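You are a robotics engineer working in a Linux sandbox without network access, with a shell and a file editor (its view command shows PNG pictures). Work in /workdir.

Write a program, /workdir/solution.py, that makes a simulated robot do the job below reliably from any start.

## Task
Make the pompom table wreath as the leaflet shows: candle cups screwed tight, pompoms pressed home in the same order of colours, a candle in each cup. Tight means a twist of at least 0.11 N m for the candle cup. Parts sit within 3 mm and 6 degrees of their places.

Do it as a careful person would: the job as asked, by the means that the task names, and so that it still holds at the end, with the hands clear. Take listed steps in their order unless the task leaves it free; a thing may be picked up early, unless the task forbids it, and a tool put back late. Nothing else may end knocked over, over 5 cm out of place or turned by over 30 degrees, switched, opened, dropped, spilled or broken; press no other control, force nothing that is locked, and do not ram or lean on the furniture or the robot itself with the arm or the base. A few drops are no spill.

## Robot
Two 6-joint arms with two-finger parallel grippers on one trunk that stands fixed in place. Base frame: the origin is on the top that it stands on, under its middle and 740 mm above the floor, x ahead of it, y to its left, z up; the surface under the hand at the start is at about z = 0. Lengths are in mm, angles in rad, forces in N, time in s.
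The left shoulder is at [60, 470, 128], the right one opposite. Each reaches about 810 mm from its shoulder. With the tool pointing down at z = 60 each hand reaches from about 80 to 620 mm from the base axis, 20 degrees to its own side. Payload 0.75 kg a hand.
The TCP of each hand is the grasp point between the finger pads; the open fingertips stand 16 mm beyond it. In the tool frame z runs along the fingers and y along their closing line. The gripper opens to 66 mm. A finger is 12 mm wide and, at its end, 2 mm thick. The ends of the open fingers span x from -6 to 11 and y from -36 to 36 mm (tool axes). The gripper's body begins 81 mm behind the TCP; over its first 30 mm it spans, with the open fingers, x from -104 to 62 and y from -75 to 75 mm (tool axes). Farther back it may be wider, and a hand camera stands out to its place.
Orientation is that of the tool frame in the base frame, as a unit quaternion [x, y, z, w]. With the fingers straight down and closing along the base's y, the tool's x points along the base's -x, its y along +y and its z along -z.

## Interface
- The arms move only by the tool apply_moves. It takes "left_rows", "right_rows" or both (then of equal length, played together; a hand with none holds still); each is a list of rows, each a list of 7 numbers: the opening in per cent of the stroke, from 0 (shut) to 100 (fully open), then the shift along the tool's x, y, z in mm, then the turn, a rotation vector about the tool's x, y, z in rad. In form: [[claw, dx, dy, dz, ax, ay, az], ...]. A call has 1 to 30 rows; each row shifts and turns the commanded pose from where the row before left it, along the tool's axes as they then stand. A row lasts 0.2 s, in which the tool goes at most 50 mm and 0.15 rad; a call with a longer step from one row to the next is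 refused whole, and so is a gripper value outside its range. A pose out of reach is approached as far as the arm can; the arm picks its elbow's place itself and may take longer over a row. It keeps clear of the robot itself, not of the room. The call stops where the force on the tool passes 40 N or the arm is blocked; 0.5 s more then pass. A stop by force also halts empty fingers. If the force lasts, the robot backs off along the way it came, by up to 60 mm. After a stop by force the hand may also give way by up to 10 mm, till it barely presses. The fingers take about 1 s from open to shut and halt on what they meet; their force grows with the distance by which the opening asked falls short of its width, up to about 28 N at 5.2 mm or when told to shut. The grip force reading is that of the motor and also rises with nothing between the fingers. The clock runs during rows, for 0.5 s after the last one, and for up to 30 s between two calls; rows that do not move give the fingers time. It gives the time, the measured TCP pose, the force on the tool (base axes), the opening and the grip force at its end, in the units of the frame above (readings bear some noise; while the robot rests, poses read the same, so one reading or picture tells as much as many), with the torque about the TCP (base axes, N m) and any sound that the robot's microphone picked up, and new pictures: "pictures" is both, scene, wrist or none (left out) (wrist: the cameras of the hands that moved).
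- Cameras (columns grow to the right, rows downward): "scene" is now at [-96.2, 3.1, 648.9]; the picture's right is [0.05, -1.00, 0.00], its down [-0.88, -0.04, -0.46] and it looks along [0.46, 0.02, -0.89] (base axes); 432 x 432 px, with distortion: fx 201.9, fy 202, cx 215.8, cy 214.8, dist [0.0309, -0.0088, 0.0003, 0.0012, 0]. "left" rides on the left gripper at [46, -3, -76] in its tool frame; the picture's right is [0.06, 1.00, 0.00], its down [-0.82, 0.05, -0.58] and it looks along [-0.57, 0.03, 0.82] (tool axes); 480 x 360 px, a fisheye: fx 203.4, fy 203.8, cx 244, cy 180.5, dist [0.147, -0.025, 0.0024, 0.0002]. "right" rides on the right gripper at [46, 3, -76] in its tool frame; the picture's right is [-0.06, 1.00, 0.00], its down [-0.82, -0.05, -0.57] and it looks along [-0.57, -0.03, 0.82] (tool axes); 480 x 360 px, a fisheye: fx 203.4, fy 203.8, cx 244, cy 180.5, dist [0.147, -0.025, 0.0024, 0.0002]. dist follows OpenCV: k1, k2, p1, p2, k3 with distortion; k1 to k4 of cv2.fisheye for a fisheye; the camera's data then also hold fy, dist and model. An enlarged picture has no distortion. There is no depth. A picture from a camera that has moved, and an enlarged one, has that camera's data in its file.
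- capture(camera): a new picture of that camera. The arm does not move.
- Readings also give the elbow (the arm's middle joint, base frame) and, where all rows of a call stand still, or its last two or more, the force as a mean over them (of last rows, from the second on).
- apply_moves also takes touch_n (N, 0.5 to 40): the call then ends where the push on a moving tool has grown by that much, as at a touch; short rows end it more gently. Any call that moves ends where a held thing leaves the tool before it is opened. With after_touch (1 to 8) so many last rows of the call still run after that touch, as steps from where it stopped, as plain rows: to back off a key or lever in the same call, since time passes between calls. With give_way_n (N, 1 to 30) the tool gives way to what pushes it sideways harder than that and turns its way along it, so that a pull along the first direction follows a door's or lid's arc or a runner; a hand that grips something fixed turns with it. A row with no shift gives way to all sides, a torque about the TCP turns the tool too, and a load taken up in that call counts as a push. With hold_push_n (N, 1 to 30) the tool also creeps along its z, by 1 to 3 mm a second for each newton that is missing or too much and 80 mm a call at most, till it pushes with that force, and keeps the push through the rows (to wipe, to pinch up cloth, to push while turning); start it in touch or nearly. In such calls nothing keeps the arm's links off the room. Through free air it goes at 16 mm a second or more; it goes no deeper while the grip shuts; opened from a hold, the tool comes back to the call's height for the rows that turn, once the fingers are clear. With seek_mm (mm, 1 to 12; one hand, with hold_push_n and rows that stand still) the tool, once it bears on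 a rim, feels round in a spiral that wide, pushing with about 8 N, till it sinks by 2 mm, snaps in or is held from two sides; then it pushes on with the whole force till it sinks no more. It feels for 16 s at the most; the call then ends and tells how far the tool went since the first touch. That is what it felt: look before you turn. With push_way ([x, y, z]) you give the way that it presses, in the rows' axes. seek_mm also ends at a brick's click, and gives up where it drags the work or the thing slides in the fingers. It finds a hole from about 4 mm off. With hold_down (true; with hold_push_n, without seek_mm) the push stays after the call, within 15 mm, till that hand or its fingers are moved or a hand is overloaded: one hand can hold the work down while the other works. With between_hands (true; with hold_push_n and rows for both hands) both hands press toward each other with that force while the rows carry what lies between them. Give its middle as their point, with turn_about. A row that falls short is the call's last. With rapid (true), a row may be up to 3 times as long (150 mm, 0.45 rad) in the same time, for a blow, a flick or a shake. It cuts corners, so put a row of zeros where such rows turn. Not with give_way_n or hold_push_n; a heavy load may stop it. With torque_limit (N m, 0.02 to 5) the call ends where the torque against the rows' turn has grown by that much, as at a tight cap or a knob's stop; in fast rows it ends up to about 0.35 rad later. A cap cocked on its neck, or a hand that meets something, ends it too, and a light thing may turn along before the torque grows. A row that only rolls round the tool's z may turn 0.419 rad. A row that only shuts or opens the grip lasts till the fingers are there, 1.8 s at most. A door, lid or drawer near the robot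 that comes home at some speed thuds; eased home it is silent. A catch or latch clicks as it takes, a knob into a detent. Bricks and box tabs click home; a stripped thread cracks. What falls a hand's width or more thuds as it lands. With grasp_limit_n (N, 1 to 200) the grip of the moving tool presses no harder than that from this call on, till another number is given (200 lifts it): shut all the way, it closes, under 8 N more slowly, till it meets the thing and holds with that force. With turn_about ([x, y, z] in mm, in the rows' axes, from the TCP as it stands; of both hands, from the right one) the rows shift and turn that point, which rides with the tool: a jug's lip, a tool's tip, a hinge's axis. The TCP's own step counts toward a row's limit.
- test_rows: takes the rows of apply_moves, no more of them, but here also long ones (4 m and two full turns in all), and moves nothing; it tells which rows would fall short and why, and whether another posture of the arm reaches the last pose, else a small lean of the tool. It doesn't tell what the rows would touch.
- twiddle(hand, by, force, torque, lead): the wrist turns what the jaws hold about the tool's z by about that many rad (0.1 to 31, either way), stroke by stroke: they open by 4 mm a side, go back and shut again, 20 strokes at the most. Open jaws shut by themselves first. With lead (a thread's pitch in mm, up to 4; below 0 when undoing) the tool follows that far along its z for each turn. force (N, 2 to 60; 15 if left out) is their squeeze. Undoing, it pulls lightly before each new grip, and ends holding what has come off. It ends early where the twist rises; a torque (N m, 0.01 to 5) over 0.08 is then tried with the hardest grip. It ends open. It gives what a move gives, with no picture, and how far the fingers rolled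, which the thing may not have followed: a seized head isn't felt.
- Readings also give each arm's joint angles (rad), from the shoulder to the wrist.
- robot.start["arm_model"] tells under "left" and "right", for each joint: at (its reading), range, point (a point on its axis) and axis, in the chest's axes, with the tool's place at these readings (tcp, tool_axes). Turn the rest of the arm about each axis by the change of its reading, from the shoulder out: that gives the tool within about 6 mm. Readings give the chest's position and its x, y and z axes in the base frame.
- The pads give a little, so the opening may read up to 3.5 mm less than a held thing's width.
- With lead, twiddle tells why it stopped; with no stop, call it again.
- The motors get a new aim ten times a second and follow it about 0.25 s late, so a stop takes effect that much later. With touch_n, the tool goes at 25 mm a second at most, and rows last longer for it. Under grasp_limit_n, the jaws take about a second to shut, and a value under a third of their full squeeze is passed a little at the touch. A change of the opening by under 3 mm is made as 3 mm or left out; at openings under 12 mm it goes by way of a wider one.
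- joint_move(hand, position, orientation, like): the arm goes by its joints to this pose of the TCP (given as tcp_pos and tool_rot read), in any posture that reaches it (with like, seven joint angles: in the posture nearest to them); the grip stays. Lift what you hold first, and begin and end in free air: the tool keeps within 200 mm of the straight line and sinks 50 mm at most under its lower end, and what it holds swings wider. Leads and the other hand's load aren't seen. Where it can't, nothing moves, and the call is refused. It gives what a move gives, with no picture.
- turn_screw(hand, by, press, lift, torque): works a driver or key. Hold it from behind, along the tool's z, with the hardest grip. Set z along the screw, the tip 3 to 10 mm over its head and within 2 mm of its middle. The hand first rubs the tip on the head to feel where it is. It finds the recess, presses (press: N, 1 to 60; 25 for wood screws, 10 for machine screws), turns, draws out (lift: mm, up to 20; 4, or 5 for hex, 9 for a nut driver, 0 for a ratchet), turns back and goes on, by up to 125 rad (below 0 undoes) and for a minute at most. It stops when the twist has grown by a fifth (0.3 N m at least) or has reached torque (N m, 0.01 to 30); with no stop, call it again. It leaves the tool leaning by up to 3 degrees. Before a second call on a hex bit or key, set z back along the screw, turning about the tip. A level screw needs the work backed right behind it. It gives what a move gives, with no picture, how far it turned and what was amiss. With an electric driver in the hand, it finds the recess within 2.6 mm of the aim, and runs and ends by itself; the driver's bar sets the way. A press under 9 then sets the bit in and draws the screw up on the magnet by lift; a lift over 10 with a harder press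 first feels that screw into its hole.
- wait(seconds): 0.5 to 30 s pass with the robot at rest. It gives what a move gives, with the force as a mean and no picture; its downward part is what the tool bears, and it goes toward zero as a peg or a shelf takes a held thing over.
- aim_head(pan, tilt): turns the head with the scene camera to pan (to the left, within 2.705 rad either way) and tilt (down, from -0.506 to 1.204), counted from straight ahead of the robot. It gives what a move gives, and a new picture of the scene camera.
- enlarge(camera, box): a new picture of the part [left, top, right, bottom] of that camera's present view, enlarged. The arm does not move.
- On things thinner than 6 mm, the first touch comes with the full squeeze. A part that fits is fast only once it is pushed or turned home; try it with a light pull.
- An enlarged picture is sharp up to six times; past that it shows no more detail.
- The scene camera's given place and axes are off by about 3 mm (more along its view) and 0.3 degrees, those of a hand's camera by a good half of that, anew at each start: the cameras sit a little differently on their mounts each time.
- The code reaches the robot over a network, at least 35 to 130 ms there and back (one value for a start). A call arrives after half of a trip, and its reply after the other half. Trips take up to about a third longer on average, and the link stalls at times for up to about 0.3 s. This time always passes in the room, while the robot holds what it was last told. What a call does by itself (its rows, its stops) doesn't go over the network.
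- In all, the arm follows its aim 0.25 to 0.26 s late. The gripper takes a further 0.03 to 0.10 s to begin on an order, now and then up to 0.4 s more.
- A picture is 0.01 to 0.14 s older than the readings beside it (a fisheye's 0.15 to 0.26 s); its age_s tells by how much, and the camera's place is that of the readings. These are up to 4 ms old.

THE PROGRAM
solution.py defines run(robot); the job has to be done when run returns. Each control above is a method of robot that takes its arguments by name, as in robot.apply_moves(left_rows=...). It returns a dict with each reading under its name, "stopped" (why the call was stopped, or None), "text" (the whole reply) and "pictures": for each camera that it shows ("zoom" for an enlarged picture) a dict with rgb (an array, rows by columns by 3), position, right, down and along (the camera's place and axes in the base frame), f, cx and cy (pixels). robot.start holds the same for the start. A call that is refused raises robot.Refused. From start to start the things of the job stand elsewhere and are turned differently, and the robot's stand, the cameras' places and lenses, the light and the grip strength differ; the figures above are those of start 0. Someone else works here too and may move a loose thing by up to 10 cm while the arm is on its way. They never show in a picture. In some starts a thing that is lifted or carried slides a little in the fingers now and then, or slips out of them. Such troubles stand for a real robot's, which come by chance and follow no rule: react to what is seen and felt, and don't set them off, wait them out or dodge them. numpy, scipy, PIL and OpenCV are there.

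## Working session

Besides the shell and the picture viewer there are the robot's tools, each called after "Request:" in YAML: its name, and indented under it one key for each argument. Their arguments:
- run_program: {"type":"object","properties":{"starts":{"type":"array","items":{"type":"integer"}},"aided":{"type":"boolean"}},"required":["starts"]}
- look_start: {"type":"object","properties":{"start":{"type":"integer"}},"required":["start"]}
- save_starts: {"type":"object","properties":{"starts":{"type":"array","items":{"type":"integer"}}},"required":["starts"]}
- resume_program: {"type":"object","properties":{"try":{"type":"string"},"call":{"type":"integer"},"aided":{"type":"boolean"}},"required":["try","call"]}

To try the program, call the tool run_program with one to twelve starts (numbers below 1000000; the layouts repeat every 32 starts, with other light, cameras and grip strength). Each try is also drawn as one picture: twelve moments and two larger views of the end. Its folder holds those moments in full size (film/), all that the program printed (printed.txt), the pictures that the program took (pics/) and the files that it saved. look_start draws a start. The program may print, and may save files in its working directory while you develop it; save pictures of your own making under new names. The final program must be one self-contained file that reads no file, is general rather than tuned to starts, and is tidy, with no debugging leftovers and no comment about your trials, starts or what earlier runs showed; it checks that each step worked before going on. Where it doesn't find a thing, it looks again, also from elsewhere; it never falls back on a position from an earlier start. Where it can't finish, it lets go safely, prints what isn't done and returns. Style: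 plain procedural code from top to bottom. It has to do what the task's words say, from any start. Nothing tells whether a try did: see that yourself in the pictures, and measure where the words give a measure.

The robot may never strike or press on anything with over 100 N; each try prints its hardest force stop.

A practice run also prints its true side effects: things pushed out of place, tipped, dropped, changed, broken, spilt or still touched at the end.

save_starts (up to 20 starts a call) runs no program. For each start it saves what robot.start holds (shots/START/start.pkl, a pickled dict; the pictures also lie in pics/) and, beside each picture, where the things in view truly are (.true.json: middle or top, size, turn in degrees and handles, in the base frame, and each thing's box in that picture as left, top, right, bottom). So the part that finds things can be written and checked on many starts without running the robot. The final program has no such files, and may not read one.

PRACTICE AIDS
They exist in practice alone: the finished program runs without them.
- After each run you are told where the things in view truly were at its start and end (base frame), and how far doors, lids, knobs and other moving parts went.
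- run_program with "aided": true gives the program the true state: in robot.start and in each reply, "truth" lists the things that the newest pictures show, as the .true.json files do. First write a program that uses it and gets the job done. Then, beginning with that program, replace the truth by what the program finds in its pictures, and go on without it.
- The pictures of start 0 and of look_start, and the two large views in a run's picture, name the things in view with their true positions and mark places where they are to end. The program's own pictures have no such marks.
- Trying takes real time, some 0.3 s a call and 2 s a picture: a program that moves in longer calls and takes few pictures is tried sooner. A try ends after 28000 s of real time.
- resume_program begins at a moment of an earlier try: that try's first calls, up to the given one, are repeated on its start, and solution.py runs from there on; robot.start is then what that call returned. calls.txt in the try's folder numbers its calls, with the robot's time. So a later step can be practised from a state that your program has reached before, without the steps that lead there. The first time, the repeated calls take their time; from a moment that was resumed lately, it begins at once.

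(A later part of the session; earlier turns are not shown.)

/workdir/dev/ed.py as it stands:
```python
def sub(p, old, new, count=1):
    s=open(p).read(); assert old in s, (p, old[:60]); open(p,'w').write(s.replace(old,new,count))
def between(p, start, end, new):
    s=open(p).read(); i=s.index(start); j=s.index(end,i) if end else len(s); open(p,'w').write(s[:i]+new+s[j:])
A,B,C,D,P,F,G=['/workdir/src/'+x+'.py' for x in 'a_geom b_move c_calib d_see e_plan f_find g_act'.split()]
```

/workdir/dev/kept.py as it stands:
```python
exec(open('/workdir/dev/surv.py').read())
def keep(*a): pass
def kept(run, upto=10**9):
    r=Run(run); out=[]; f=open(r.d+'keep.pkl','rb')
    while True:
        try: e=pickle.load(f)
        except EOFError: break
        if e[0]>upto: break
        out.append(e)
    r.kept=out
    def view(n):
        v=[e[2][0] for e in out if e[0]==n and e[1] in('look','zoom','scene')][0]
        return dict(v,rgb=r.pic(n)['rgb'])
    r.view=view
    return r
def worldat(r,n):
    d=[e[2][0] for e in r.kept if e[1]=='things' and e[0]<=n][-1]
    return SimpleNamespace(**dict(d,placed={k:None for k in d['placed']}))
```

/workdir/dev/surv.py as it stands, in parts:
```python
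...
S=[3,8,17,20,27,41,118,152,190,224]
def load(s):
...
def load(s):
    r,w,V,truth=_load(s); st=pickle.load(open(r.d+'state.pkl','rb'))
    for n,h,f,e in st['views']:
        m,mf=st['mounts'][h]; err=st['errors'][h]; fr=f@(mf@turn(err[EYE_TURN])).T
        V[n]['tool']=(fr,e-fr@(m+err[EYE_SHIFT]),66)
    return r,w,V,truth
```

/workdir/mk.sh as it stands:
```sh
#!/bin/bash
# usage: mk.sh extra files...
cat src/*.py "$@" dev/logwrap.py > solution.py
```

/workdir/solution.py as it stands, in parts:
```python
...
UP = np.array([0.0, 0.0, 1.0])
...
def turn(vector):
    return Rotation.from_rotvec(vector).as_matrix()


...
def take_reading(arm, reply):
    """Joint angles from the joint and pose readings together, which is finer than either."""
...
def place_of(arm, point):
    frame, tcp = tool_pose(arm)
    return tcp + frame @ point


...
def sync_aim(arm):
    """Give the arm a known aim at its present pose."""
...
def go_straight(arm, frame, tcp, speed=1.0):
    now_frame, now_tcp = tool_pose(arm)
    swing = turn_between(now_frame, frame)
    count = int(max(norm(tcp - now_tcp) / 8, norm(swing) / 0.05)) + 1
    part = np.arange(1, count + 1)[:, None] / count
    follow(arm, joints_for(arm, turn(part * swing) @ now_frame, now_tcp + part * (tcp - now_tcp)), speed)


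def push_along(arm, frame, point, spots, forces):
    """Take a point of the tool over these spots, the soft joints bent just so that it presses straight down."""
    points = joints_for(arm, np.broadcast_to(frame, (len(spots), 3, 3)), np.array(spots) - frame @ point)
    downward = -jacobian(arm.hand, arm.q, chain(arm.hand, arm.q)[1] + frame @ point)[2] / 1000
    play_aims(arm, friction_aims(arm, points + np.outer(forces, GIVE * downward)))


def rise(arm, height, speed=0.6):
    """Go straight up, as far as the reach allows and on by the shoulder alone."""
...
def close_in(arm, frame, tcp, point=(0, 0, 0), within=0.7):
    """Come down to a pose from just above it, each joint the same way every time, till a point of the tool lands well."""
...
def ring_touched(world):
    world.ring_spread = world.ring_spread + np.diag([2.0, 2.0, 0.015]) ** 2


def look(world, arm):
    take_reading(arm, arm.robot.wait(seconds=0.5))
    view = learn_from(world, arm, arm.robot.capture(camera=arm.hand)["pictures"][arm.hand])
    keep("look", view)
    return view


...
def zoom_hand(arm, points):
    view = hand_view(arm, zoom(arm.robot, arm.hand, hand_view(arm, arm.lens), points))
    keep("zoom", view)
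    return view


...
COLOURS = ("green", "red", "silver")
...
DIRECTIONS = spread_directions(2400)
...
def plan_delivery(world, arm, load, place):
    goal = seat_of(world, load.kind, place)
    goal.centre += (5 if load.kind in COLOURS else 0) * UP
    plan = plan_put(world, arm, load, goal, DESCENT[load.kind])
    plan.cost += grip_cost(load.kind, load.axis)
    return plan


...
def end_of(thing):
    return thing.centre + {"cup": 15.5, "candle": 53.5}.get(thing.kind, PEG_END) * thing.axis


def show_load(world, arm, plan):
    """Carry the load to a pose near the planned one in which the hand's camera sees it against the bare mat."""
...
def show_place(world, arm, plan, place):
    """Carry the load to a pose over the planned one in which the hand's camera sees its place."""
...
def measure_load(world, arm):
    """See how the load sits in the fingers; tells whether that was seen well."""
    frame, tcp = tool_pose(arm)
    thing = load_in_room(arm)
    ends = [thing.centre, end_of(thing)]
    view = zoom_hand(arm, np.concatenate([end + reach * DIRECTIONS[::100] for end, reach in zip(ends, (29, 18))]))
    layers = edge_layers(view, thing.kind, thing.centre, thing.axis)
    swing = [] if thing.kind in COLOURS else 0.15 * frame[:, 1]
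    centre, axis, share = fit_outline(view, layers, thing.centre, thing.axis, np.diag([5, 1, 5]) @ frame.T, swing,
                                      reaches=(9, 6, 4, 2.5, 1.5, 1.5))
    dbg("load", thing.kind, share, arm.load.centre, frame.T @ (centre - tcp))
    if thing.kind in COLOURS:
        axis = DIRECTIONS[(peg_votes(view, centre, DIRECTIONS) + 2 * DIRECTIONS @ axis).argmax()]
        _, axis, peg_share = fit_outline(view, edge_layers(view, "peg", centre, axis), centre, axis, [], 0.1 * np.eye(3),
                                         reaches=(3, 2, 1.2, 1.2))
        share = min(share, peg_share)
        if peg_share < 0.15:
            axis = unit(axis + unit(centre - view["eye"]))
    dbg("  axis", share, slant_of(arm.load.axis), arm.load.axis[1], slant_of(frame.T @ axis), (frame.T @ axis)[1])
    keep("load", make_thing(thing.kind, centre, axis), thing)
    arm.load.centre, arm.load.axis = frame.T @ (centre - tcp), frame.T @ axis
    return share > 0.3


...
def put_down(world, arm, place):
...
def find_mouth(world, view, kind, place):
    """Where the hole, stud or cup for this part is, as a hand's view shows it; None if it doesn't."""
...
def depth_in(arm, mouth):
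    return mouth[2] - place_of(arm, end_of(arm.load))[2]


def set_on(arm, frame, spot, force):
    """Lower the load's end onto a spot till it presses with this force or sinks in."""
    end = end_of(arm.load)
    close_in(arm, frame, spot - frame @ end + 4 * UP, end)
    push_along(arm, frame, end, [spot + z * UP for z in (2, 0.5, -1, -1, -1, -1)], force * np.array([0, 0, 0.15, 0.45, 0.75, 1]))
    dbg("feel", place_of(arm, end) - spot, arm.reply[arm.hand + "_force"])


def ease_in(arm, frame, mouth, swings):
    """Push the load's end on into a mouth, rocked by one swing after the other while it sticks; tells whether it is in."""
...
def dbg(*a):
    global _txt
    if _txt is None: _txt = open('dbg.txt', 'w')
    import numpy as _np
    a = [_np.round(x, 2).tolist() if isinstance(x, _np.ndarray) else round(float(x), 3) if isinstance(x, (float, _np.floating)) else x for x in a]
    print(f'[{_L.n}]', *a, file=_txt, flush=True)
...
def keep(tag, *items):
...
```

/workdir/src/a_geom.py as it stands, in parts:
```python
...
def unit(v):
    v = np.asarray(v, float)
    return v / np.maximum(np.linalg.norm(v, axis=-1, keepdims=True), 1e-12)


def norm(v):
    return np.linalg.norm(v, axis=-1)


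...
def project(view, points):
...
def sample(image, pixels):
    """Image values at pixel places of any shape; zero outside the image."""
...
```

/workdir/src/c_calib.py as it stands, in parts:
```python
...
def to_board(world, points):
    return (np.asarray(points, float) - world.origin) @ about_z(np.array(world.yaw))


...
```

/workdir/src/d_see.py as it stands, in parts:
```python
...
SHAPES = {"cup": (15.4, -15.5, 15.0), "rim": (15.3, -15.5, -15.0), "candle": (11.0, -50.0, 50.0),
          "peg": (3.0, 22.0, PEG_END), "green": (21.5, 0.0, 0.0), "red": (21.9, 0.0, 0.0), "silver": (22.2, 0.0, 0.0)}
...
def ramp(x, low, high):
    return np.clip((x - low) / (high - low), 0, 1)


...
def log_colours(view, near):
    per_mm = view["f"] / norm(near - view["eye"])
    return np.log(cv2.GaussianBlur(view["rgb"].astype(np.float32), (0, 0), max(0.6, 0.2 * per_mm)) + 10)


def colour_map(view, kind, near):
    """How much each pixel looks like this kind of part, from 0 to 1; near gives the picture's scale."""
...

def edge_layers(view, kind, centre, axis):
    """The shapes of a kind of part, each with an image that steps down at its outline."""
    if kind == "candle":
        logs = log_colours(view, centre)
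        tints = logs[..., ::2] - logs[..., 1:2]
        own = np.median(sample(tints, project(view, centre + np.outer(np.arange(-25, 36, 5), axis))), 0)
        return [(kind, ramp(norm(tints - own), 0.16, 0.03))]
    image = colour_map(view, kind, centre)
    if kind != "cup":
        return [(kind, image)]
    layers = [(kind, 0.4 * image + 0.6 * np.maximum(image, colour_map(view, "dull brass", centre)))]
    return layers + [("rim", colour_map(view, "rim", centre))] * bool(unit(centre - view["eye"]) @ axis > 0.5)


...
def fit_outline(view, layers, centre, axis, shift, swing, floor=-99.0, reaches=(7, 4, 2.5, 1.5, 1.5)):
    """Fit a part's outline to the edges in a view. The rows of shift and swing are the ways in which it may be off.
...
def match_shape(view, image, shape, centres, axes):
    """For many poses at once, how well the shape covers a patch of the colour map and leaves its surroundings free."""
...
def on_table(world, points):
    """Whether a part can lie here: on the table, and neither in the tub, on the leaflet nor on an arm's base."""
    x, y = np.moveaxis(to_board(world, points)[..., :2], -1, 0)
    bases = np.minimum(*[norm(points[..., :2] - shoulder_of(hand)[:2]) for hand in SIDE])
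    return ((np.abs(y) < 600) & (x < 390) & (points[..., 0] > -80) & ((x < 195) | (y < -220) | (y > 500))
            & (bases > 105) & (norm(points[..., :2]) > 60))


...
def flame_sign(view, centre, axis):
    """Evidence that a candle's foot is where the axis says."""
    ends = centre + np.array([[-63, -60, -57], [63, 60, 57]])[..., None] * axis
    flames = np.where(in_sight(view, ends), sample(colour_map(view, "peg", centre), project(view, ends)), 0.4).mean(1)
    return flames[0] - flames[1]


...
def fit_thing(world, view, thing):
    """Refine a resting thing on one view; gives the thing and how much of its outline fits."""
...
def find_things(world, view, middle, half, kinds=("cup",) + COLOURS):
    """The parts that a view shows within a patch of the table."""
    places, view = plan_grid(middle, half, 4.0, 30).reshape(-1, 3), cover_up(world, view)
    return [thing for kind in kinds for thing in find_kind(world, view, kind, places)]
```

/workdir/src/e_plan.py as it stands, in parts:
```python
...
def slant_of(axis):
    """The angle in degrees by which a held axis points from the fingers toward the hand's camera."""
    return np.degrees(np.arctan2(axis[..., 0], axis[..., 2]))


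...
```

```bash
cd /workdir; cat > dev/t11.py <<'E'
exec(open('/workdir/dev/kept.py').read())
V=pickle.load(open('/workdir/cviews.pkl','rb'))
for tag,s,n,v,th,w,tr in V:
    th.centre=th.centre+3.5*th.axis
    if tag=='table' and n<1000 or tag=='stand' and n%5==0:
        f,sh=fit_thing(w,v,th); im=colour_map(v,'candle',th.centre)
        L=log_colours(v,th.centre); p=sample(L,project(v,f.centre+np.outer([-63,-60,-57,-20,0,20],f.axis)))
        print(tag,s,n,round(sh,2),np.round(flame_sign(v,f.centre,f.axis),2),match_shape(v,im,SHAPES['candle'],f.centre[None],f.axis).round(2),on_table(w,f.centre),np.round(p[:,0]-p[:,1],2)[[0,1,2,4]],np.round(p[:,2]-p[:,1],2)[[0,1,2,4]])
E
python dev/t11.py
```

```text
table 0 802 0.55 0.72 [0.63] True [0.19 0.19 0.19 0.08] [-0.53 -0.53 -0.52 -0.17]
stand 11 960 0.88 0.1 [0.67] True [0.18 0.18 0.18 0.07] [-0.5  -0.49 -0.5  -0.16]
stand 12 820 0.86 0.71 [0.79] True [0.17 0.18 0.19 0.08] [-0.47 -0.47 -0.48 -0.12]
stand 12 875 0.84 0.7 [0.79] True [0.17 0.18 0.18 0.06] [-0.46 -0.46 -0.47 -0.12]
table 12 917 0.62 0.76 [0.66] True [0.21 0.22 0.22 0.08] [-0.5  -0.5  -0.49 -0.16]
stand 13 720 0.84 0.21 [0.65] True [0.2  0.2  0.2  0.09] [-0.49 -0.5  -0.49 -0.17]
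table 13 813 0.58 0.86 [0.65] True [0.18 0.18 0.18 0.06] [-0.5  -0.5  -0.51 -0.15]
stand 16 960 0.8 0.59 [0.71] True [0.18 0.18 0.18 0.07] [-0.48 -0.48 -0.49 -0.13]
stand 16 1005 0.87 0.01 [0.63] True [0.23 0.23 0.23 0.11] [-0.53 -0.52 -0.53 -0.18]
stand 17 760 0.86 0.17 [0.7] True [0.18 0.19 0.19 0.07] [-0.49 -0.48 -0.47 -0.14]
stand 17 805 0.86 0.47 [0.64] True [0.15 0.15 0.15 0.04] [-0.47 -0.46 -0.46 -0.12]
stand 18 710 0.86 0.13 [0.61] True [0.19 0.18 0.19 0.05] [-0.47 -0.48 -0.47 -0.13]
table 19 971 0.26 0.97 [0.62] True [0.17 0.17 0.17 0.06] [-0.48 -0.47 -0.47 -0.13]
stand 21 1470 0.87 0.56 [0.76] True [0.19 0.19 0.19 0.09] [-0.5  -0.5  -0.51 -0.15]
stand 21 1530 0.85 0.47 [0.76] True [0.2  0.21 0.21 0.1 ] [-0.52 -0.51 -0.52 -0.16]
stand 27 905 0.85 0.75 [0.7] True [0.15 0.15 0.15 0.03] [-0.44 -0.44 -0.44 -0.09]
table 27 994 0.18 0.22 [0.37] True [0.02 0.11 0.07 0.05] [-0.07 -0.2  -0.15 -0.13]
stand 27 1070 0.84 0.37 [0.68] True [0.18 0.17 0.18 0.06] [-0.52 -0.53 -0.5  -0.15]
stand 3 925 0.88 0.71 [0.77] True [0.17 0.17 0.17 0.06] [-0.48 -0.49 -0.5  -0.13]
table 3 994 0.25 1.0 [0.69] True [0.16 0.16 0.16 0.04] [-0.46 -0.46 -0.46 -0.11]
stand 3 1055 0.88 0.53 [0.73] True [0.16 0.16 0.17 0.05] [-0.47 -0.48 -0.47 -0.11]
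stand 5 745 0.86 0.75 [0.75] True [ 0.11  0.12  0.11 -0.  ] [-0.45 -0.45 -0.45 -0.11]
```

```bash
cd /workdir; python - <<'E'
exec(open('dev/ed.py').read())
sub(D,'''        logs = log_colours(view, centre)
        tints = logs[..., ::2] - logs[..., 1:2]
        own = np.median(sample(tints, project(view, centre + np.outer(np.arange(-25, 36, 5), axis))), 0)
        return [(kind, ramp(norm(tints - own), 0.16, 0.03))]
''','''        return [(kind, wax_map(view, centre, axis))]
''')
sub(D,'''def edge_layers(''','''def wax_map(view, centre, axis):
    """How much each pixel has the tint of a candle that is about here, rather than that of what is beside it."""
    logs = log_colours(view, centre)
    tints, body = logs[..., ::2] - logs[..., 1:2], centre + np.outer(np.arange(-20, 41, 5), axis)
    other = norm(tints - np.median(sample(tints, project(view, body)), 0))
    side = 18 * unit(np.cross(axis, centre - view["eye"]))
    contrast = np.clip(np.median(sample(other, project(view, np.r_[body[6:] + side, body[6:] - side]))), 0.06, 0.17)
    return ramp(other, 0.9 * contrast, 0.2 * contrast)


def edge_layers(''')
E
cat > dev/t11.py <<'E'
exec(open('/workdir/dev/kept.py').read())
V=pickle.load(open('/workdir/cviews.pkl','rb'))
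R=[];S=[]
for tag,s,n,v,th,w,tr in V:
    th.centre=th.centre+3.5*th.axis
    if tag=='hand':
        frame,tcp,_=v['tool']
        c,a,sh=fit_outline(v,edge_layers(v,'candle',th.centre,th.axis),th.centre,th.axis,np.diag([5,1,5])@frame.T,np.array([0.15*frame[:,1],0.04*frame[:,0]]),reaches=(9,6,4,2.5,1.5,1.5))
        t=min(tr,key=lambda t:norm(t['c']-c)); e=frame.T@(c-12.5*a-t['c'])
        R.append([sh,*e,np.degrees(np.arccos(-a[2]))-t['tilt'],slant_of(frame.T@a)-slant_of(frame.T@th.axis),57*(frame.T@a)[1]])
    if tag=='stand':
        f,sh=fit_thing(w,v,th); S.append([sh,*(f.centre-th.centre)])
    if tag=='table':
        w.things=[]; f=find_things(w,v,th.centre,(130,130),['candle'])
        print(s,n,[(np.round(to_board(w,t['c'])).tolist(),t['tilt']) for t in tr if norm(t['c']-th.centre)<200],[(np.round(to_board(w,t.centre)),t.axis.round(1),round(t.clarity,1)) for t in f])
for R in (R,S): print(np.round(np.mean(R,0),2),np.round(np.std(R,0),2),np.round(np.min(R,0),2),np.round(np.max(R,0),2),sep='\n')
E
python dev/t11.py
```

```text
0 802 [([-262.0, 228.0, 63.0], 0)] [(array([-263.,  228.,   50.]), array([ 0.,  0., -1.]), np.float64(1.6))]
12 917 [([-261.0, -316.0, 63.0], 0)] [(array([-261., -316.,   50.]), array([-0.,  0., -1.]), np.float64(1.5))]
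13 813 [([-259.0, -214.0, 63.0], 0)] [(array([-258., -214.,   50.]), array([ 0., -0., -1.]), np.float64(1.6))]
19 971 [([-264.0, 231.0, 63.0], 0)] [(array([-264.,  232.,   50.]), array([ 0.,  0., -1.]), np.float64(1.6))]
27 994 [([-265.0, -275.0, 63.0], 0)] [(array([-265., -275.,   50.]), array([-0., -0., -1.]), np.float64(1.7))]
3 994 [([-258.0, -212.0, 63.0], 0)] [(array([-258., -212.,   50.]), array([ 0., -0., -1.]), np.float64(1.6))]
3 1092 [([-101.0, 81.0, 105.0], 0)] []
3 1436 [([-101.0, 81.0, 105.0], 0)] []
[ 1.    0.28 -0.03 -2.31 -0.36 -0.11  0.02]
[0.   0.83 0.6  0.91 0.78 1.37 0.42]
[ 1.   -2.05 -1.48 -3.84 -2.68 -2.78 -1.62]
[1.   2.94 1.37 0.21 1.17 4.92 0.88]
[ 0.86  0.29 -0.09  0.  ]
[0.02 0.43 0.37 0.  ]
[ 0.8  -0.51 -1.21 -0.01]
[0.88 1.34 0.51 0.01]
```

```bash
cd /workdir; python - <<'E'
exec(open('dev/ed.py').read())
sub(F,'''    swing = [] if thing.kind in COLOURS else 0.15 * frame[:, 1]
''','''    swing = {"cup": 0.15 * frame[:, 1], "candle": [[0.04], [0.15]] * frame.T[:2]}.get(thing.kind, [])
''')
E
cat > dev/mode_exp.py <<'E'
DEV_CAP = 1750
def DEV_TODO(f, key):
    a, b = ((6, 10), (10, 6), (2, 14), (14, 2))[int(f * 10) % 4]
    return [("cup", a), ("candle", a)]
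_deliver = deliver
def deliver(world, arm, place):
    if arm.load.kind != "candle":
        return _deliver(world, arm, place)
    rng = np.random.default_rng(int(arm.q[0] * 1e4) % 1000)
    for trial in range(40):
        how = ["plain", "tiltx", "seek", "wobble", "plain", "tilty"][trial % 6]
        world.least_gap = -2.5
        plan = plan_delivery(world, arm, arm.load, place)
        if not np.isfinite(plan.cost): return put_down(world, arm, place)
        show_load(world, arm, plan); measure_load(world, arm)
        plan = plan_delivery(world, arm, arm.load, place)
        if not np.isfinite(plan.cost): return put_down(world, arm, place)
        show_place(world, arm, plan, place)
        mouth = find_mouth(world, look(world, arm), "candle", place)
        if mouth is None: continue
        frame, end = plan.frame, end_of(arm.load)
        ax = unit(frame[:, 0] * [1, 1, 0]); ay = np.cross(UP, ax); M = np.array([ax, ay, UP])
        a = rng.uniform(0, 6.28); off = (0.8 * rng.uniform() if how == "plain" else 1.5) * (np.cos(a) * ax + np.sin(a) * ay)
        spot = mouth + off
        log = lambda tag: dbg("X", how, tag, M @ off, M @ (place_of(arm, end) - mouth), M @ arm.reply[arm.hand + "_force"])
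        if how in ("tiltx", "tilty"):
            u = ax if how == "tiltx" else ay
            lean = np.cross(UP, u) * 0.16
            first = turn(lean) @ frame
            go_straight(arm, first, spot - 2.5 * u - first @ end + 14 * UP, 0.3)
            set_on(arm, first, spot - 2.5 * u + 1 * UP, 4); log("on")
            parts = np.array([1, 1, 1, 0.8, 0.6, 0.4, 0.2, 0, 0, 0])
            push_along(arm, turn(np.outer(parts, lean)) @ frame, end, spot + np.outer([-1, 1, 2.5, 2.5, 2.5, 2.5, 2, 1.5, 0.5, 0], u) - np.outer([0, 0, 0, 0, 0.5, 1, 1.5, 2, 2.5, 3], UP), [3, 3, 3, 4, 4, 4, 4, 5, 6, 6])
        else:
            go_straight(arm, frame, spot - frame @ end + 9 * UP, 0.2)
            if how == "seek":
                close_in(arm, frame, spot - frame @ end + 3 * UP, end)
                r = arm.robot.apply_moves(**{arm.hand + "_rows": [[0, 0, 0, 0, 0, 0, 0]] * 3}, hold_push_n=6, seek_mm=4, push_way=arm.load.axis.tolist())
                take_reading(arm, r); dbg("seek", r["stopped"], [l for l in r["text"].splitlines() if "seek" in l or "felt" in l or "sank" in l])
                log("end"); sync_aim(arm)
            else:
                set_on(arm, frame, spot, 6); log("on")
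                if how == "plain":
                    v = zoom_hand(arm, mouth + 20 * DIRECTIONS[::100]); keep("contact", v, mouth, place_of(arm, end))
                elif depth_in(arm, mouth) < 4.5:
                    t = np.linspace(0, 4 * np.pi, 17); amp = 0.08 * np.minimum(1, np.minimum(t, t[::-1]) / 1.5)
                    push_along(arm, turn(np.c_[amp * np.cos(t), amp * np.sin(t), 0 * t]) @ frame, end, spot - np.outer(np.linspace(1, 3, 17), UP), np.full(17, 5.0))
        log("done")
        if depth_in(arm, mouth) > 3.5:
            ease_in(arm, frame, mouth, np.zeros((1, 3))); log("eased")
        rise(arm, 28, 0.15); rise(arm, 25); ring_touched(world)
E
./mk.sh dev/mode_exp.py; python -c "import ast;ast.parse(open('solution.py').read())"
```

```text
(no output)
```

Request:
run_program:
  starts: [1,2,4,6,7,8,9,10,14,20]
  aided: true

```text
start 1: the program ran to its end; ended at 739 s after 475 calls; force stops 0; side effects: wreath candle1 is still touched; picture: runs/018_start1/film.png
truly, at the start (base frame, mm): battery candle middle [294.0, 385.0, 72.0], turned -90.0 degrees; battery candle middle [394.0, 385.0, 72.0], turned -90.0 degrees; battery candle middle [294.0, -345.0, 72.0], turned -90.0 degrees; battery candle middle [394.0, -345.0, 72.0], turned -90.0 degrees; candle cup middle [488.0, 429.0, 25.0], turned 118.0 degrees; candle cup middle [504.0, 225.0, 25.0], turned -90.0 degrees; candle cup middle [499.0, -163.0, 25.0], turned 173.0 degrees; candle cup middle [541.0, -254.0, 25.0], turned 81.0 degrees; wreath pompom middle [208.0, 360.0, 31.0], turned -79.0 degrees; wreath pompom middle [129.0, -243.0, 18.0], turned -57.0 degrees; wreath pompom middle [233.0, 210.0, 30.0], turned -60.0 degrees; wreath pompom middle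 [344.0, -185.0, 42.0], turned -90.0 degrees; wreath pompom middle [419.0, 225.0, 42.0], turned -90.0 degrees; wreath pompom middle [481.0, -343.0, 31.0], turned -138.0 degrees; wreath pompom middle [482.0, 307.0, 31.0], turned 178.0 degrees; wreath pompom middle [120.0, -145.0, 18.0], turned 63.0 degrees
truly, at the end (base frame, mm): battery candle middle [294.0, 385.0, 72.0], turned -90.0 degrees; battery candle middle [294.0, 112.0, 105.0], turned -157.0 degrees; battery candle middle [294.0, -345.0, 72.0], turned -90.0 degrees; battery candle middle [394.0, -345.0, 72.0], turned -90.0 degrees; candle cup middle [488.0, 429.0, 25.0], turned 118.0 degrees; candle cup middle [294.0, 112.0, 47.0], turned -116.0 degrees; candle cup middle [499.0, -163.0, 25.0], turned 173.0 degrees; candle cup middle [541.0, -254.0, 25.0], turned 81.0 degrees; wreath pompom middle [208.0, 361.0, 31.0], turned -79.0 degrees; wreath pompom middle [129.0, -243.0, 18.0], turned -57.0 degrees; wreath pompom middle [233.0, 210.0, 30.0], turned -55.0 degrees; wreath pompom middle [344.0, -185.0, 42.0], turned -90.0 degrees; wreath pompom middle [480.0, -344.0, 31.0], turned -138.0 degrees; wreath pompom middle [481.0, 307.0, 31.0], turned 178.0 degrees; wreath pompom middle [120.0, -145.0, 18.0], turned 63.0 degrees; wreath pompom middle [483.0, -246.0, 31.0], turned -100.0 degrees
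^^^^^^^^^^^^^^^^^^^^^
TimeoutError: cap

1

start 2: the program ran to its end; ended at 683 s after 452 calls; force stops 0; side effects: wreath candle2 is still touched; picture: runs/018_start2/film.png
truly, at the start (base frame, mm): battery candle middle [294.0, 385.0, 72.0], turned -90.0 degrees; battery candle middle [394.0, 385.0, 72.0], turned -90.0 degrees; battery candle middle [294.0, -345.0, 72.0], turned -90.0 degrees; battery candle middle [394.0, -345.0, 72.0], turned -90.0 degrees; candle cup middle [497.0, 425.0, 25.0], turned 32.0 degrees; candle cup middle [479.0, 218.0, 25.0], turned 129.0 degrees; candle cup middle [504.0, -185.0, 25.0], turned -90.0 degrees; candle cup middle [495.0, -357.0, 25.0], turned 157.0 degrees; wreath pompom middle [198.0, 302.0, 24.0], turned 162.0 degrees; wreath pompom middle [481.0, -267.0, 30.0], turned 63.0 degrees; wreath pompom middle [276.0, 202.0, 42.0], turned -178.0 degrees; wreath pompom middle [344.0, -185.0, 42.0], turned -90.0 degrees; wreath pompom middle [419.0, 225.0, 42.0], turned -90.0 degrees; wreath pompom middle [419.0, -260.0, 42.0], turned -90.0 degrees; wreath pompom middle [470.0, 298.0, 30.0], turned 73.0 degrees; wreath pompom middle [229.0, -177.0, 30.0], turned 19.0 degrees
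truly, at the end (base frame, mm): battery candle middle [294.0, 385.0, 72.0], turned -90.0 degrees; battery candle middle [394.0, 385.0, 72.0], turned -90.0 degrees; battery candle middle [437.0, -99.0, 155.0], turned -157.0 degrees; battery candle middle [394.0, -345.0, 72.0], turned -90.0 degrees; candle cup middle [497.0, 425.0, 25.0], turned 32.0 degrees; candle cup middle [479.0, 218.0, 25.0], turned 129.0 degrees; candle cup middle [438.0, -97.0, 47.0], turned -79.0 degrees; candle cup middle [495.0, -357.0, 25.0], turned 157.0 degrees; wreath pompom middle [198.0, 302.0, 24.0], turned 162.0 degrees; wreath pompom middle [491.0, -259.0, 31.0], turned 40.0 degrees; wreath pompom middle [214.0, 138.0, 25.0], turned 1.0 degrees; wreath pompom middle [344.0, -185.0, 42.0], turned -90.0 degrees; wreath pompom middle [419.0, 225.0, 42.0], turned -90.0 degrees; wreath pompom middle [419.0, -260.0, 42.0], turned -90.0 degrees; wreath pompom middle [478.0, 308.0, 31.0], turned 50.0 degrees; wreath pompom middle [229.0, -177.0, 30.0], turned -3.0 degrees
^^^^^^^^^^^^^^^^^^^^^
TimeoutError: cap

1

start 4: the program ran to its end; ended at 713 s after 471 calls; force stops 0; side effects: wreath candle2 is still touched; picture: runs/018_start4/film.png
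truly, at the start (base frame, mm): battery candle middle [294.0, 385.0, 72.0], turned -90.0 degrees; battery candle middle [394.0, 385.0, 72.0], turned -90.0 degrees; battery candle middle [294.0, -345.0, 72.0], turned -90.0 degrees; battery candle middle [394.0, -345.0, 72.0], turned -90.0 degrees; candle cup middle [527.0, 332.0, 25.0], turned 66.0 degrees; candle cup middle [509.0, 234.0, 25.0], turned -47.0 degrees; candle cup middle [485.0, -194.0, 25.0], turned -58.0 degrees; candle cup middle [561.0, -343.0, 25.0], turned -121.0 degrees; wreath pompom middle [479.0, 407.0, 30.0], turned 84.0 degrees; wreath pompom middle [269.0, -260.0, 42.0], turned -90.0 degrees; wreath pompom middle [269.0, 225.0, 42.0], turned -90.0 degrees; wreath pompom middle [344.0, -185.0, 42.0], turned -90.0 degrees; wreath pompom middle [419.0, 225.0, 42.0], turned -90.0 degrees; wreath pompom middle [280.0, -402.0, 30.0], turned -148.0 degrees; wreath pompom middle [363.0, 522.0, 18.0], turned 170.0 degrees; wreath pompom middle [206.0, -143.0, 30.0], turned 126.0 degrees
truly, at the end (base frame, mm): battery candle middle [294.0, 385.0, 72.0], turned -90.0 degrees; battery candle middle [394.0, 385.0, 72.0], turned -90.0 degrees; battery candle middle [440.0, -98.0, 105.0], turned -161.0 degrees; battery candle middle [394.0, -345.0, 72.0], turned -90.0 degrees; candle cup middle [527.0, 332.0, 25.0], turned 66.0 degrees; candle cup middle [509.0, 234.0, 25.0], turned -47.0 degrees; candle cup middle [438.0, -98.0, 47.0], turned -62.0 degrees; candle cup middle [561.0, -343.0, 25.0], turned -121.0 degrees; wreath pompom middle [486.0, 417.0, 31.0], turned 56.0 degrees; wreath pompom middle [269.0, -260.0, 42.0], turned -90.0 degrees; wreath pompom middle [269.0, 225.0, 42.0],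 turned -90.0 degrees; wreath pompom middle [344.0, -185.0, 42.0], turned -90.0 degrees; wreath pompom middle [419.0, 225.0, 42.0], turned -90.0 degrees; wreath pompom middle [268.0, -403.0, 31.0], turned -178.0 degrees; wreath pompom middle [363.0, 522.0, 18.0], turned 170.0 degrees; wreath pompom middle [204.0, -126.0, 30.0], turned 97.0 degrees
^^^^^^^^^^^^^^^^^^^^^
TimeoutError: cap

1

start 6: the program ran to its end; ended at 741 s after 558 calls; force stops 0; side effects: wreath candle0 is still touched; picture: runs/018_start6/film.png
truly, at the start (base frame, mm): battery candle middle [294.0, 385.0, 72.0], turned -90.0 degrees; battery candle middle [394.0, 385.0, 72.0], turned -90.0 degrees; battery candle middle [294.0, -345.0, 72.0], turned -90.0 degrees; battery candle middle [394.0, -345.0, 72.0], turned -90.0 degrees; candle cup middle [464.0, 396.0, 25.0], turned -105.0 degrees; candle cup middle [504.0, 225.0, 25.0], turned -90.0 degrees; candle cup middle [504.0, -185.0, 25.0], turned -90.0 degrees; candle cup middle [537.0, -289.0, 25.0], turned 152.0 degrees; wreath pompom middle [356.0, 332.0, 39.0], turned -34.0 degrees; wreath pompom middle [398.0, -407.0, 30.0], turned 66.0 degrees; wreath pompom middle [222.0, 210.0, 30.0], turned -73.0 degrees; wreath pompom middle [344.0, -185.0, 42.0], turned -90.0 degrees; wreath pompom middle [419.0, 225.0, 42.0], turned -90.0 degrees; wreath pompom middle [482.0, -353.0, 30.0], turned -11.0 degrees; wreath pompom middle [239.0, 380.0, 30.0], turned -18.0 degrees; wreath pompom middle [269.0, -185.0, 42.0], turned -90.0 degrees
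truly, at the end (base frame, mm): battery candle middle [466.0, 107.0, 189.0], turned -115.0 degrees; battery candle middle [394.0, 385.0, 72.0], turned -90.0 degrees; battery candle middle [294.0, -345.0, 72.0], turned -90.0 degrees; battery candle middle [394.0, -345.0, 72.0], turned -90.0 degrees; candle cup middle [464.0, 396.0, 25.0], turned -105.0 degrees; candle cup middle [440.0, 97.0, 47.0], turned -94.0 degrees; candle cup middle [504.0, -185.0, 25.0], turned -90.0 degrees; candle cup middle [537.0, -289.0, 25.0], turned 152.0 degrees; wreath pompom middle [356.0, 332.0, 39.0], turned -34.0 degrees; wreath pompom middle [407.0, -399.0, 31.0], turned 38.0 degrees; wreath pompom middle [220.0, 205.0, 30.0], turned -103.0 degrees; wreath pompom middle [344.0, -185.0, 42.0], turned -90.0 degrees; wreath pompom middle [419.0, 225.0, 42.0], turned -90.0 degrees; wreath pompom middle [491.0, -361.0, 31.0], turned -40.0 degrees; wreath pompom middle [247.0, 371.0, 30.0], turned -46.0 degrees; wreath pompom middle [269.0, -185.0, 42.0], turned -90.0 degrees
^^^^^^^^^^^^^^^^^^^^^
TimeoutError: cap

1

start 7: the program ran to its end; ended at 736 s after 536 calls; force stops 0; side effects: wreath candle1 is still touched; picture: runs/018_start7/film.png
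truly, at the start (base frame, mm): battery candle middle [294.0, 385.0, 72.0], turned -90.0 degrees; battery candle middle [394.0, 385.0, 72.0], turned -90.0 degrees; battery candle middle [294.0, -345.0, 72.0], turned -90.0 degrees; battery candle middle [394.0, -345.0, 72.0], turned -90.0 degrees; candle cup middle [476.0, 281.0, 25.0], turned 83.0 degrees; candle cup middle [504.0, 225.0, 25.0], turned -90.0 degrees; candle cup middle [497.0, -173.0, 25.0], turned 139.0 degrees; wreath pompom middle [500.0, 386.0, 30.0], turned 11.0 degrees; wreath pompom middle [269.0, -260.0, 42.0], turned -90.0 degrees; wreath pompom middle [174.0, 195.0, 18.0], turned -166.0 degrees; wreath pompom middle [344.0, -185.0, 42.0], turned -90.0 degrees; wreath pompom middle [419.0, 225.0, 42.0], turned -90.0 degrees; wreath pompom middle [480.0, -271.0, 30.0], turned 105.0 degrees; wreath pompom middle [409.0, 457.0, 30.0], turned -53.0 degrees; wreath pompom middle [222.0, -196.0, 30.0], turned 47.0 degrees; wreath pompom middle [488.0, -354.0, 30.0], turned 45.0 degrees
truly, at the end (base frame, mm): battery candle middle [121.0, 299.0, 63.0], turned -167.0 degrees; battery candle middle [465.0, 125.0, 168.0], turned -93.0 degrees; battery candle middle [294.0, -345.0, 72.0], turned -90.0 degrees; battery candle middle [394.0, -345.0, 72.0], turned -90.0 degrees; candle cup middle [476.0, 281.0, 25.0], turned 83.0 degrees; candle cup middle [436.0, 100.0, 47.0], turned -58.0 degrees; candle cup middle [497.0, -173.0, 25.0], turned 139.0 degrees; candle cup middle [553.0, -277.0, 25.0], turned 119.0 degrees; wreath pompom middle [512.0, 383.0, 31.0], turned -19.0 degrees; wreath pompom middle [269.0, -260.0, 42.0], turned -90.0 degrees; wreath pompom middle [174.0, 195.0, 18.0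], turned -166.0 degrees; wreath pompom middle [344.0, -185.0, 42.0], turned -90.0 degrees; wreath pompom middle [419.0, 225.0, 42.0], turned -90.0 degrees; wreath pompom middle [483.0, -259.0, 31.0], turned 76.0 degrees; wreath pompom middle [410.0, 446.0, 31.0], turned -82.0 degrees; wreath pompom middle [225.0, -194.0, 30.0], turned 19.0 degrees
^^^^^^^^^^^^^^^^^^^^^
TimeoutError: cap

1

start 8: the program ran to its end; ended at 693 s after 429 calls; force stops 0; side effects: wreath candle0 is still touched; picture: runs/018_start8/film.png
truly, at the start (base frame, mm): battery candle middle [294.0, 385.0, 72.0], turned -90.0 degrees; battery candle middle [394.0, 385.0, 72.0], turned -90.0 degrees; battery candle middle [294.0, -345.0, 72.0], turned -90.0 degrees; battery candle middle [394.0, -345.0, 72.0], turned -90.0 degrees; candle cup middle [353.0, 457.0, 25.0], turned 172.0 degrees; candle cup middle [504.0, 225.0, 25.0], turned -90.0 degrees; candle cup middle [504.0, -185.0, 25.0], turned -90.0 degrees; candle cup middle [561.0, -229.0, 25.0], turned 51.0 degrees; wreath pompom middle [358.0, 332.0, 35.0], turned 132.0 degrees; wreath pompom middle [403.0, -406.0, 31.0], turned 51.0 degrees; wreath pompom middle [269.0, 225.0, 42.0], turned -90.0 degrees; wreath pompom middle [344.0, -185.0, 42.0], turned -90.0 degrees; wreath pompom middle [407.0, 189.0, 31.0], turned 158.0 degrees; wreath pompom middle [444.0, -338.0, 27.0], turned -60.0 degrees; wreath pompom middle [232.0, 444.0, 31.0], turned 39.0 degrees; wreath pompom middle [269.0, -185.0, 42.0], turned -90.0 degrees
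truly, at the end (base frame, mm): battery candle middle [443.0, 111.0, 125.0], turned -108.0 degrees; battery candle middle [394.0, 385.0, 72.0], turned -90.0 degrees; battery candle middle [294.0, -345.0, 72.0], turned -90.0 degrees; battery candle middle [394.0, -345.0, 72.0], turned -90.0 degrees; candle cup middle [353.0, 457.0, 25.0], turned 172.0 degrees; candle cup middle [441.0, 118.0, 47.0], turned -79.0 degrees; candle cup middle [504.0, -185.0, 25.0], turned -90.0 degrees; candle cup middle [561.0, -229.0, 25.0], turned 51.0 degrees; wreath pompom middle [357.0, 332.0, 35.0], turned 178.0 degrees; wreath pompom middle [402.0, -408.0, 31.0], turned 52.0 degrees; wreath pompom middle [269.0, 225.0, 42.0], turned -90.0 degrees; wreath pompom middle [344.0, -185.0, 42.0], turned -90.0 degrees; wreath pompom middle [396.0, 186.0, 30.0], turned 102.0 degrees; wreath pompom middle [444.0, -339.0, 27.0], turned -60.0 degrees; wreath pompom middle [233.0, 444.0, 31.0], turned 40.0 degrees; wreath pompom middle [269.0, -185.0, 42.0], turned -90.0 degrees
^^^^^^^^^^^^^^^^^^^^^
TimeoutError: cap

1

start 9: the program ran to its end; ended at 725 s after 460 calls; force stops 0; side effects: wreath candle0 is still touched; picture: runs/018_start9/film.png
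truly, at the start (base frame, mm): battery candle middle [294.0, 385.0, 72.0], turned -90.0 degrees; battery candle middle [394.0, 385.0, 72.0], turned -90.0 degrees; battery candle middle [294.0, -345.0, 72.0], turned -90.0 degrees; battery candle middle [394.0, -345.0, 72.0], turned -90.0 degrees; candle cup middle [464.0, 432.0, 25.0], turned 93.0 degrees; candle cup middle [518.0, 209.0, 25.0], turned 37.0 degrees; candle cup middle [492.0, -160.0, 25.0], turned 142.0 degrees; candle cup middle [540.0, -239.0, 25.0], turned -5.0 degrees; wreath pompom middle [219.0, 434.0, 30.0], turned -105.0 degrees; wreath pompom middle [226.0, -386.0, 31.0], turned -177.0 degrees; wreath pompom middle [269.0, 225.0, 42.0], turned -90.0 degrees; wreath pompom middle [344.0, -185.0, 42.0], turned -90.0 degrees; wreath pompom middle [419.0, 225.0, 42.0], turned -90.0 degrees; wreath pompom middle [461.0, -208.0, 34.0], turned 54.0 degrees; wreath pompom middle [271.0, 328.0, 39.0], turned -82.0 degrees; wreath pompom middle [269.0, -185.0, 42.0], turned -90.0 degrees
truly, at the end (base frame, mm): battery candle middle [295.0, 118.0, 193.0], turned -169.0 degrees; battery candle middle [394.0, 385.0, 72.0], turned -90.0 degrees; battery candle middle [294.0, -345.0, 72.0], turned -90.0 degrees; battery candle middle [394.0, -345.0, 72.0], turned -90.0 degrees; candle cup middle [464.0, 432.0, 25.0], turned 93.0 degrees; candle cup middle [292.0, 118.0, 47.0], turned -29.0 degrees; candle cup middle [492.0, -160.0, 25.0], turned 142.0 degrees; candle cup middle [540.0, -239.0, 25.0], turned -5.0 degrees; wreath pompom middle [219.0, 434.0, 30.0], turned -105.0 degrees; wreath pompom middle [225.0, -386.0, 31.0], turned -177.0 degrees; wreath pompom middle [269.0, 225.0, 42.0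], turned -90.0 degrees; wreath pompom middle [344.0, -185.0, 42.0], turned -90.0 degrees; wreath pompom middle [419.0, 225.0, 42.0], turned -90.0 degrees; wreath pompom middle [462.0, -207.0, 33.0], turned 60.0 degrees; wreath pompom middle [271.0, 328.0, 39.0], turned -82.0 degrees; wreath pompom middle [269.0, -185.0, 42.0], turned -90.0 degrees
^^^^^^^^^^^^^^^^^^^^^
TimeoutError: cap

1

start 10: the program ran to its end; ended at 723 s after 483 calls; force stops 0; side effects: wreath candle2 is still touched; picture: runs/018_start10/film.png
truly, at the start (base frame, mm): battery candle middle [294.0, 385.0, 72.0], turned -90.0 degrees; battery candle middle [394.0, 385.0, 72.0], turned -90.0 degrees; battery candle middle [294.0, -345.0, 72.0], turned -90.0 degrees; battery candle middle [394.0, -345.0, 72.0], turned -90.0 degrees; candle cup middle [532.0, 317.0, 25.0], turned 123.0 degrees; candle cup middle [504.0, 225.0, 25.0], turned -90.0 degrees; candle cup middle [481.0, -157.0, 25.0], turned 14.0 degrees; candle cup middle [551.0, -295.0, 25.0], turned 47.0 degrees; wreath pompom middle [348.0, 460.0, 31.0], turned 152.0 degrees; wreath pompom middle [323.0, -528.0, 22.0], turned 68.0 degrees; wreath pompom middle [60.0, 175.0, 18.0], turned -105.0 degrees; wreath pompom middle [344.0, -185.0, 42.0], turned -90.0 degrees; wreath pompom middle [419.0, 225.0, 42.0], turned -90.0 degrees; wreath pompom middle [303.0, -402.0, 31.0], turned 15.0 degrees; wreath pompom middle [429.0, 346.0, 30.0], turned 68.0 degrees; wreath pompom middle [164.0, -164.0, 18.0], turned 177.0 degrees
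truly, at the end (base frame, mm): battery candle middle [294.0, 385.0, 72.0], turned -90.0 degrees; battery candle middle [394.0, 385.0, 72.0], turned -90.0 degrees; battery candle middle [424.0, -118.0, 105.0], turned -73.0 degrees; battery candle middle [394.0, -345.0, 72.0], turned -90.0 degrees; candle cup middle [532.0, 317.0, 25.0], turned 123.0 degrees; candle cup middle [504.0, 225.0, 25.0], turned -90.0 degrees; candle cup middle [481.0, -157.0, 25.0], turned 14.0 degrees; candle cup middle [424.0, -118.0, 47.0], turned 24.0 degrees; wreath pompom middle [349.0, 459.0, 31.0], turned 152.0 degrees; wreath pompom middle [323.0, -528.0, 22.0], turned 68.0 degrees; wreath pompom middle [60.0, 175.0, 18.0], turned -105.0 degrees; wreath pompom middle [344.0, -185.0, 42.0], turned -90.0 degrees; wreath pompom middle [419.0, 225.0, 42.0], turned -90.0 degrees; wreath pompom middle [304.0, -402.0, 31.0], turned 15.0 degrees; wreath pompom middle [429.0, 346.0, 30.0], turned 68.0 degrees; wreath pompom middle [164.0, -164.0, 18.0], turned 177.0 degrees
^^^^^^^^^^^^^^^^^^^^^
TimeoutError: cap

1

start 14: the program ran to its end; ended at 711 s after 454 calls; force stops 0; side effects: wreath candle2 is still touched; picture: runs/018_start14/film.png
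truly, at the start (base frame, mm): battery candle middle [294.0, 385.0, 72.0], turned -90.0 degrees; battery candle middle [394.0, 385.0, 72.0], turned -90.0 degrees; battery candle middle [294.0, -345.0, 72.0], turned -90.0 degrees; battery candle middle [394.0, -345.0, 72.0], turned -90.0 degrees; candle cup middle [471.0, 381.0, 25.0], turned 129.0 degrees; candle cup middle [504.0, 225.0, 25.0], turned -90.0 degrees; candle cup middle [475.0, -188.0, 25.0], turned 69.0 degrees; candle cup middle [520.0, -301.0, 25.0], turned -27.0 degrees; wreath pompom middle [226.0, 357.0, 31.0], turned -11.0 degrees; wreath pompom middle [368.0, -518.0, 18.0], turned 49.0 degrees; wreath pompom middle [206.0, 204.0, 31.0], turned -119.0 degrees; wreath pompom middle [344.0, -185.0, 42.0], turned -90.0 degrees; wreath pompom middle [460.0, 229.0, 33.0], turned -3.0 degrees; wreath pompom middle [459.0, -342.0, 31.0], turned 37.0 degrees; wreath pompom middle [490.0, 284.0, 31.0], turned -74.0 degrees; wreath pompom middle [233.0, -193.0, 30.0], turned -95.0 degrees
truly, at the end (base frame, mm): battery candle middle [294.0, 385.0, 72.0], turned -90.0 degrees; battery candle middle [394.0, 385.0, 72.0], turned -90.0 degrees; battery candle middle [293.0, -91.0, 105.0], turned -5.0 degrees; battery candle middle [394.0, -345.0, 72.0], turned -90.0 degrees; candle cup middle [471.0, 381.0, 25.0], turned 129.0 degrees; candle cup middle [504.0, 225.0, 25.0], turned -90.0 degrees; candle cup middle [293.0, -91.0, 47.0], turned 22.0 degrees; wreath pompom middle [227.0, 357.0, 31.0], turned -11.0 degrees; wreath pompom middle [368.0, -518.0, 18.0], turned 49.0 degrees; wreath pompom middle [207.0, 206.0, 31.0], turned -119.0 degrees; wreath pompom middle [344.0, -185.0, 42.0], turned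 -90.0 degrees; wreath pompom middle [460.0, 229.0, 33.0], turned -3.0 degrees; wreath pompom middle [460.0, -341.0, 31.0], turned 37.0 degrees; wreath pompom middle [491.0, 283.0, 31.0], turned -74.0 degrees; wreath pompom middle [233.0, -193.0, 30.0], turned -95.0 degrees; wreath pompom middle [283.0, -288.0, 39.0], turned 3.0 degrees
^^^^^^^^^^^^^^^^^^^^^
TimeoutError: cap

1

start 20: the program ran to its end; ended at 655 s after 426 calls; force stops 0; side effects: wreath candle3 is still touched; picture: runs/018_start20/film.png
truly, at the start (base frame, mm): battery candle middle [294.0, 385.0, 72.0], turned -90.0 degrees; battery candle middle [394.0, 385.0, 72.0], turned -90.0 degrees; battery candle middle [294.0, -345.0, 72.0], turned -90.0 degrees; battery candle middle [394.0, -345.0, 72.0], turned -90.0 degrees; candle cup middle [504.0, 310.0, 25.0], turned -90.0 degrees; candle cup middle [500.0, 206.0, 25.0], turned 8.0 degrees; candle cup middle [479.0, -180.0, 25.0], turned -143.0 degrees; candle cup middle [539.0, -253.0, 25.0], turned -78.0 degrees; wreath pompom middle [237.0, 333.0, 34.0], turned 179.0 degrees; wreath pompom middle [473.0, -270.0, 31.0], turned 106.0 degrees; wreath pompom middle [216.0, 233.0, 31.0], turned 59.0 degrees; wreath pompom middle [332.0, -144.0, 34.0], turned 102.0 degrees; wreath pompom middle [419.0, 225.0, 42.0], turned -90.0 degrees; wreath pompom middle [230.0, -317.0, 31.0], turned 146.0 degrees; wreath pompom middle [417.0, 334.0, 33.0], turned 167.0 degrees; wreath pompom middle [269.0, -185.0, 42.0], turned -90.0 degrees
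truly, at the end (base frame, mm): battery candle middle [294.0, 385.0, 72.0], turned -90.0 degrees; battery candle middle [394.0, 385.0, 72.0], turned -90.0 degrees; battery candle middle [295.0, -75.0, 122.0], turned -54.0 degrees; candle cup middle [504.0, 310.0, 25.0], turned -90.0 degrees; candle cup middle [500.0, 206.0, 25.0], turned 9.0 degrees; candle cup middle [479.0, -180.0, 25.0], turned -143.0 degrees; candle cup middle [295.0, -75.0, 47.0], turned -37.0 degrees; wreath pompom middle [237.0, 332.0, 34.0], turned 179.0 degrees; wreath pompom middle [473.0, -269.0, 31.0], turned 105.0 degrees; wreath pompom middle [216.0, 234.0, 31.0], turned 59.0 degrees; wreath pompom middle [329.0, -151.0, 35.0], turned 101.0 degrees; wreath pompom middle [419.0, 225.0, 42.0], turned -90.0 degrees; wreath pompom middle [229.0, -316.0, 31.0], turned 146.0 degrees; wreath pompom middle [419.0, 334.0, 34.0], turned 166.0 degrees; wreath pompom middle [269.0, -185.0, 42.0], turned -90.0 degrees; wreath pompom middle [344.0, -260.0, 42.0], turned -90.0 degrees
^^^^^^^^^^^^^^^^^^^^^
TimeoutError: cap

1
```

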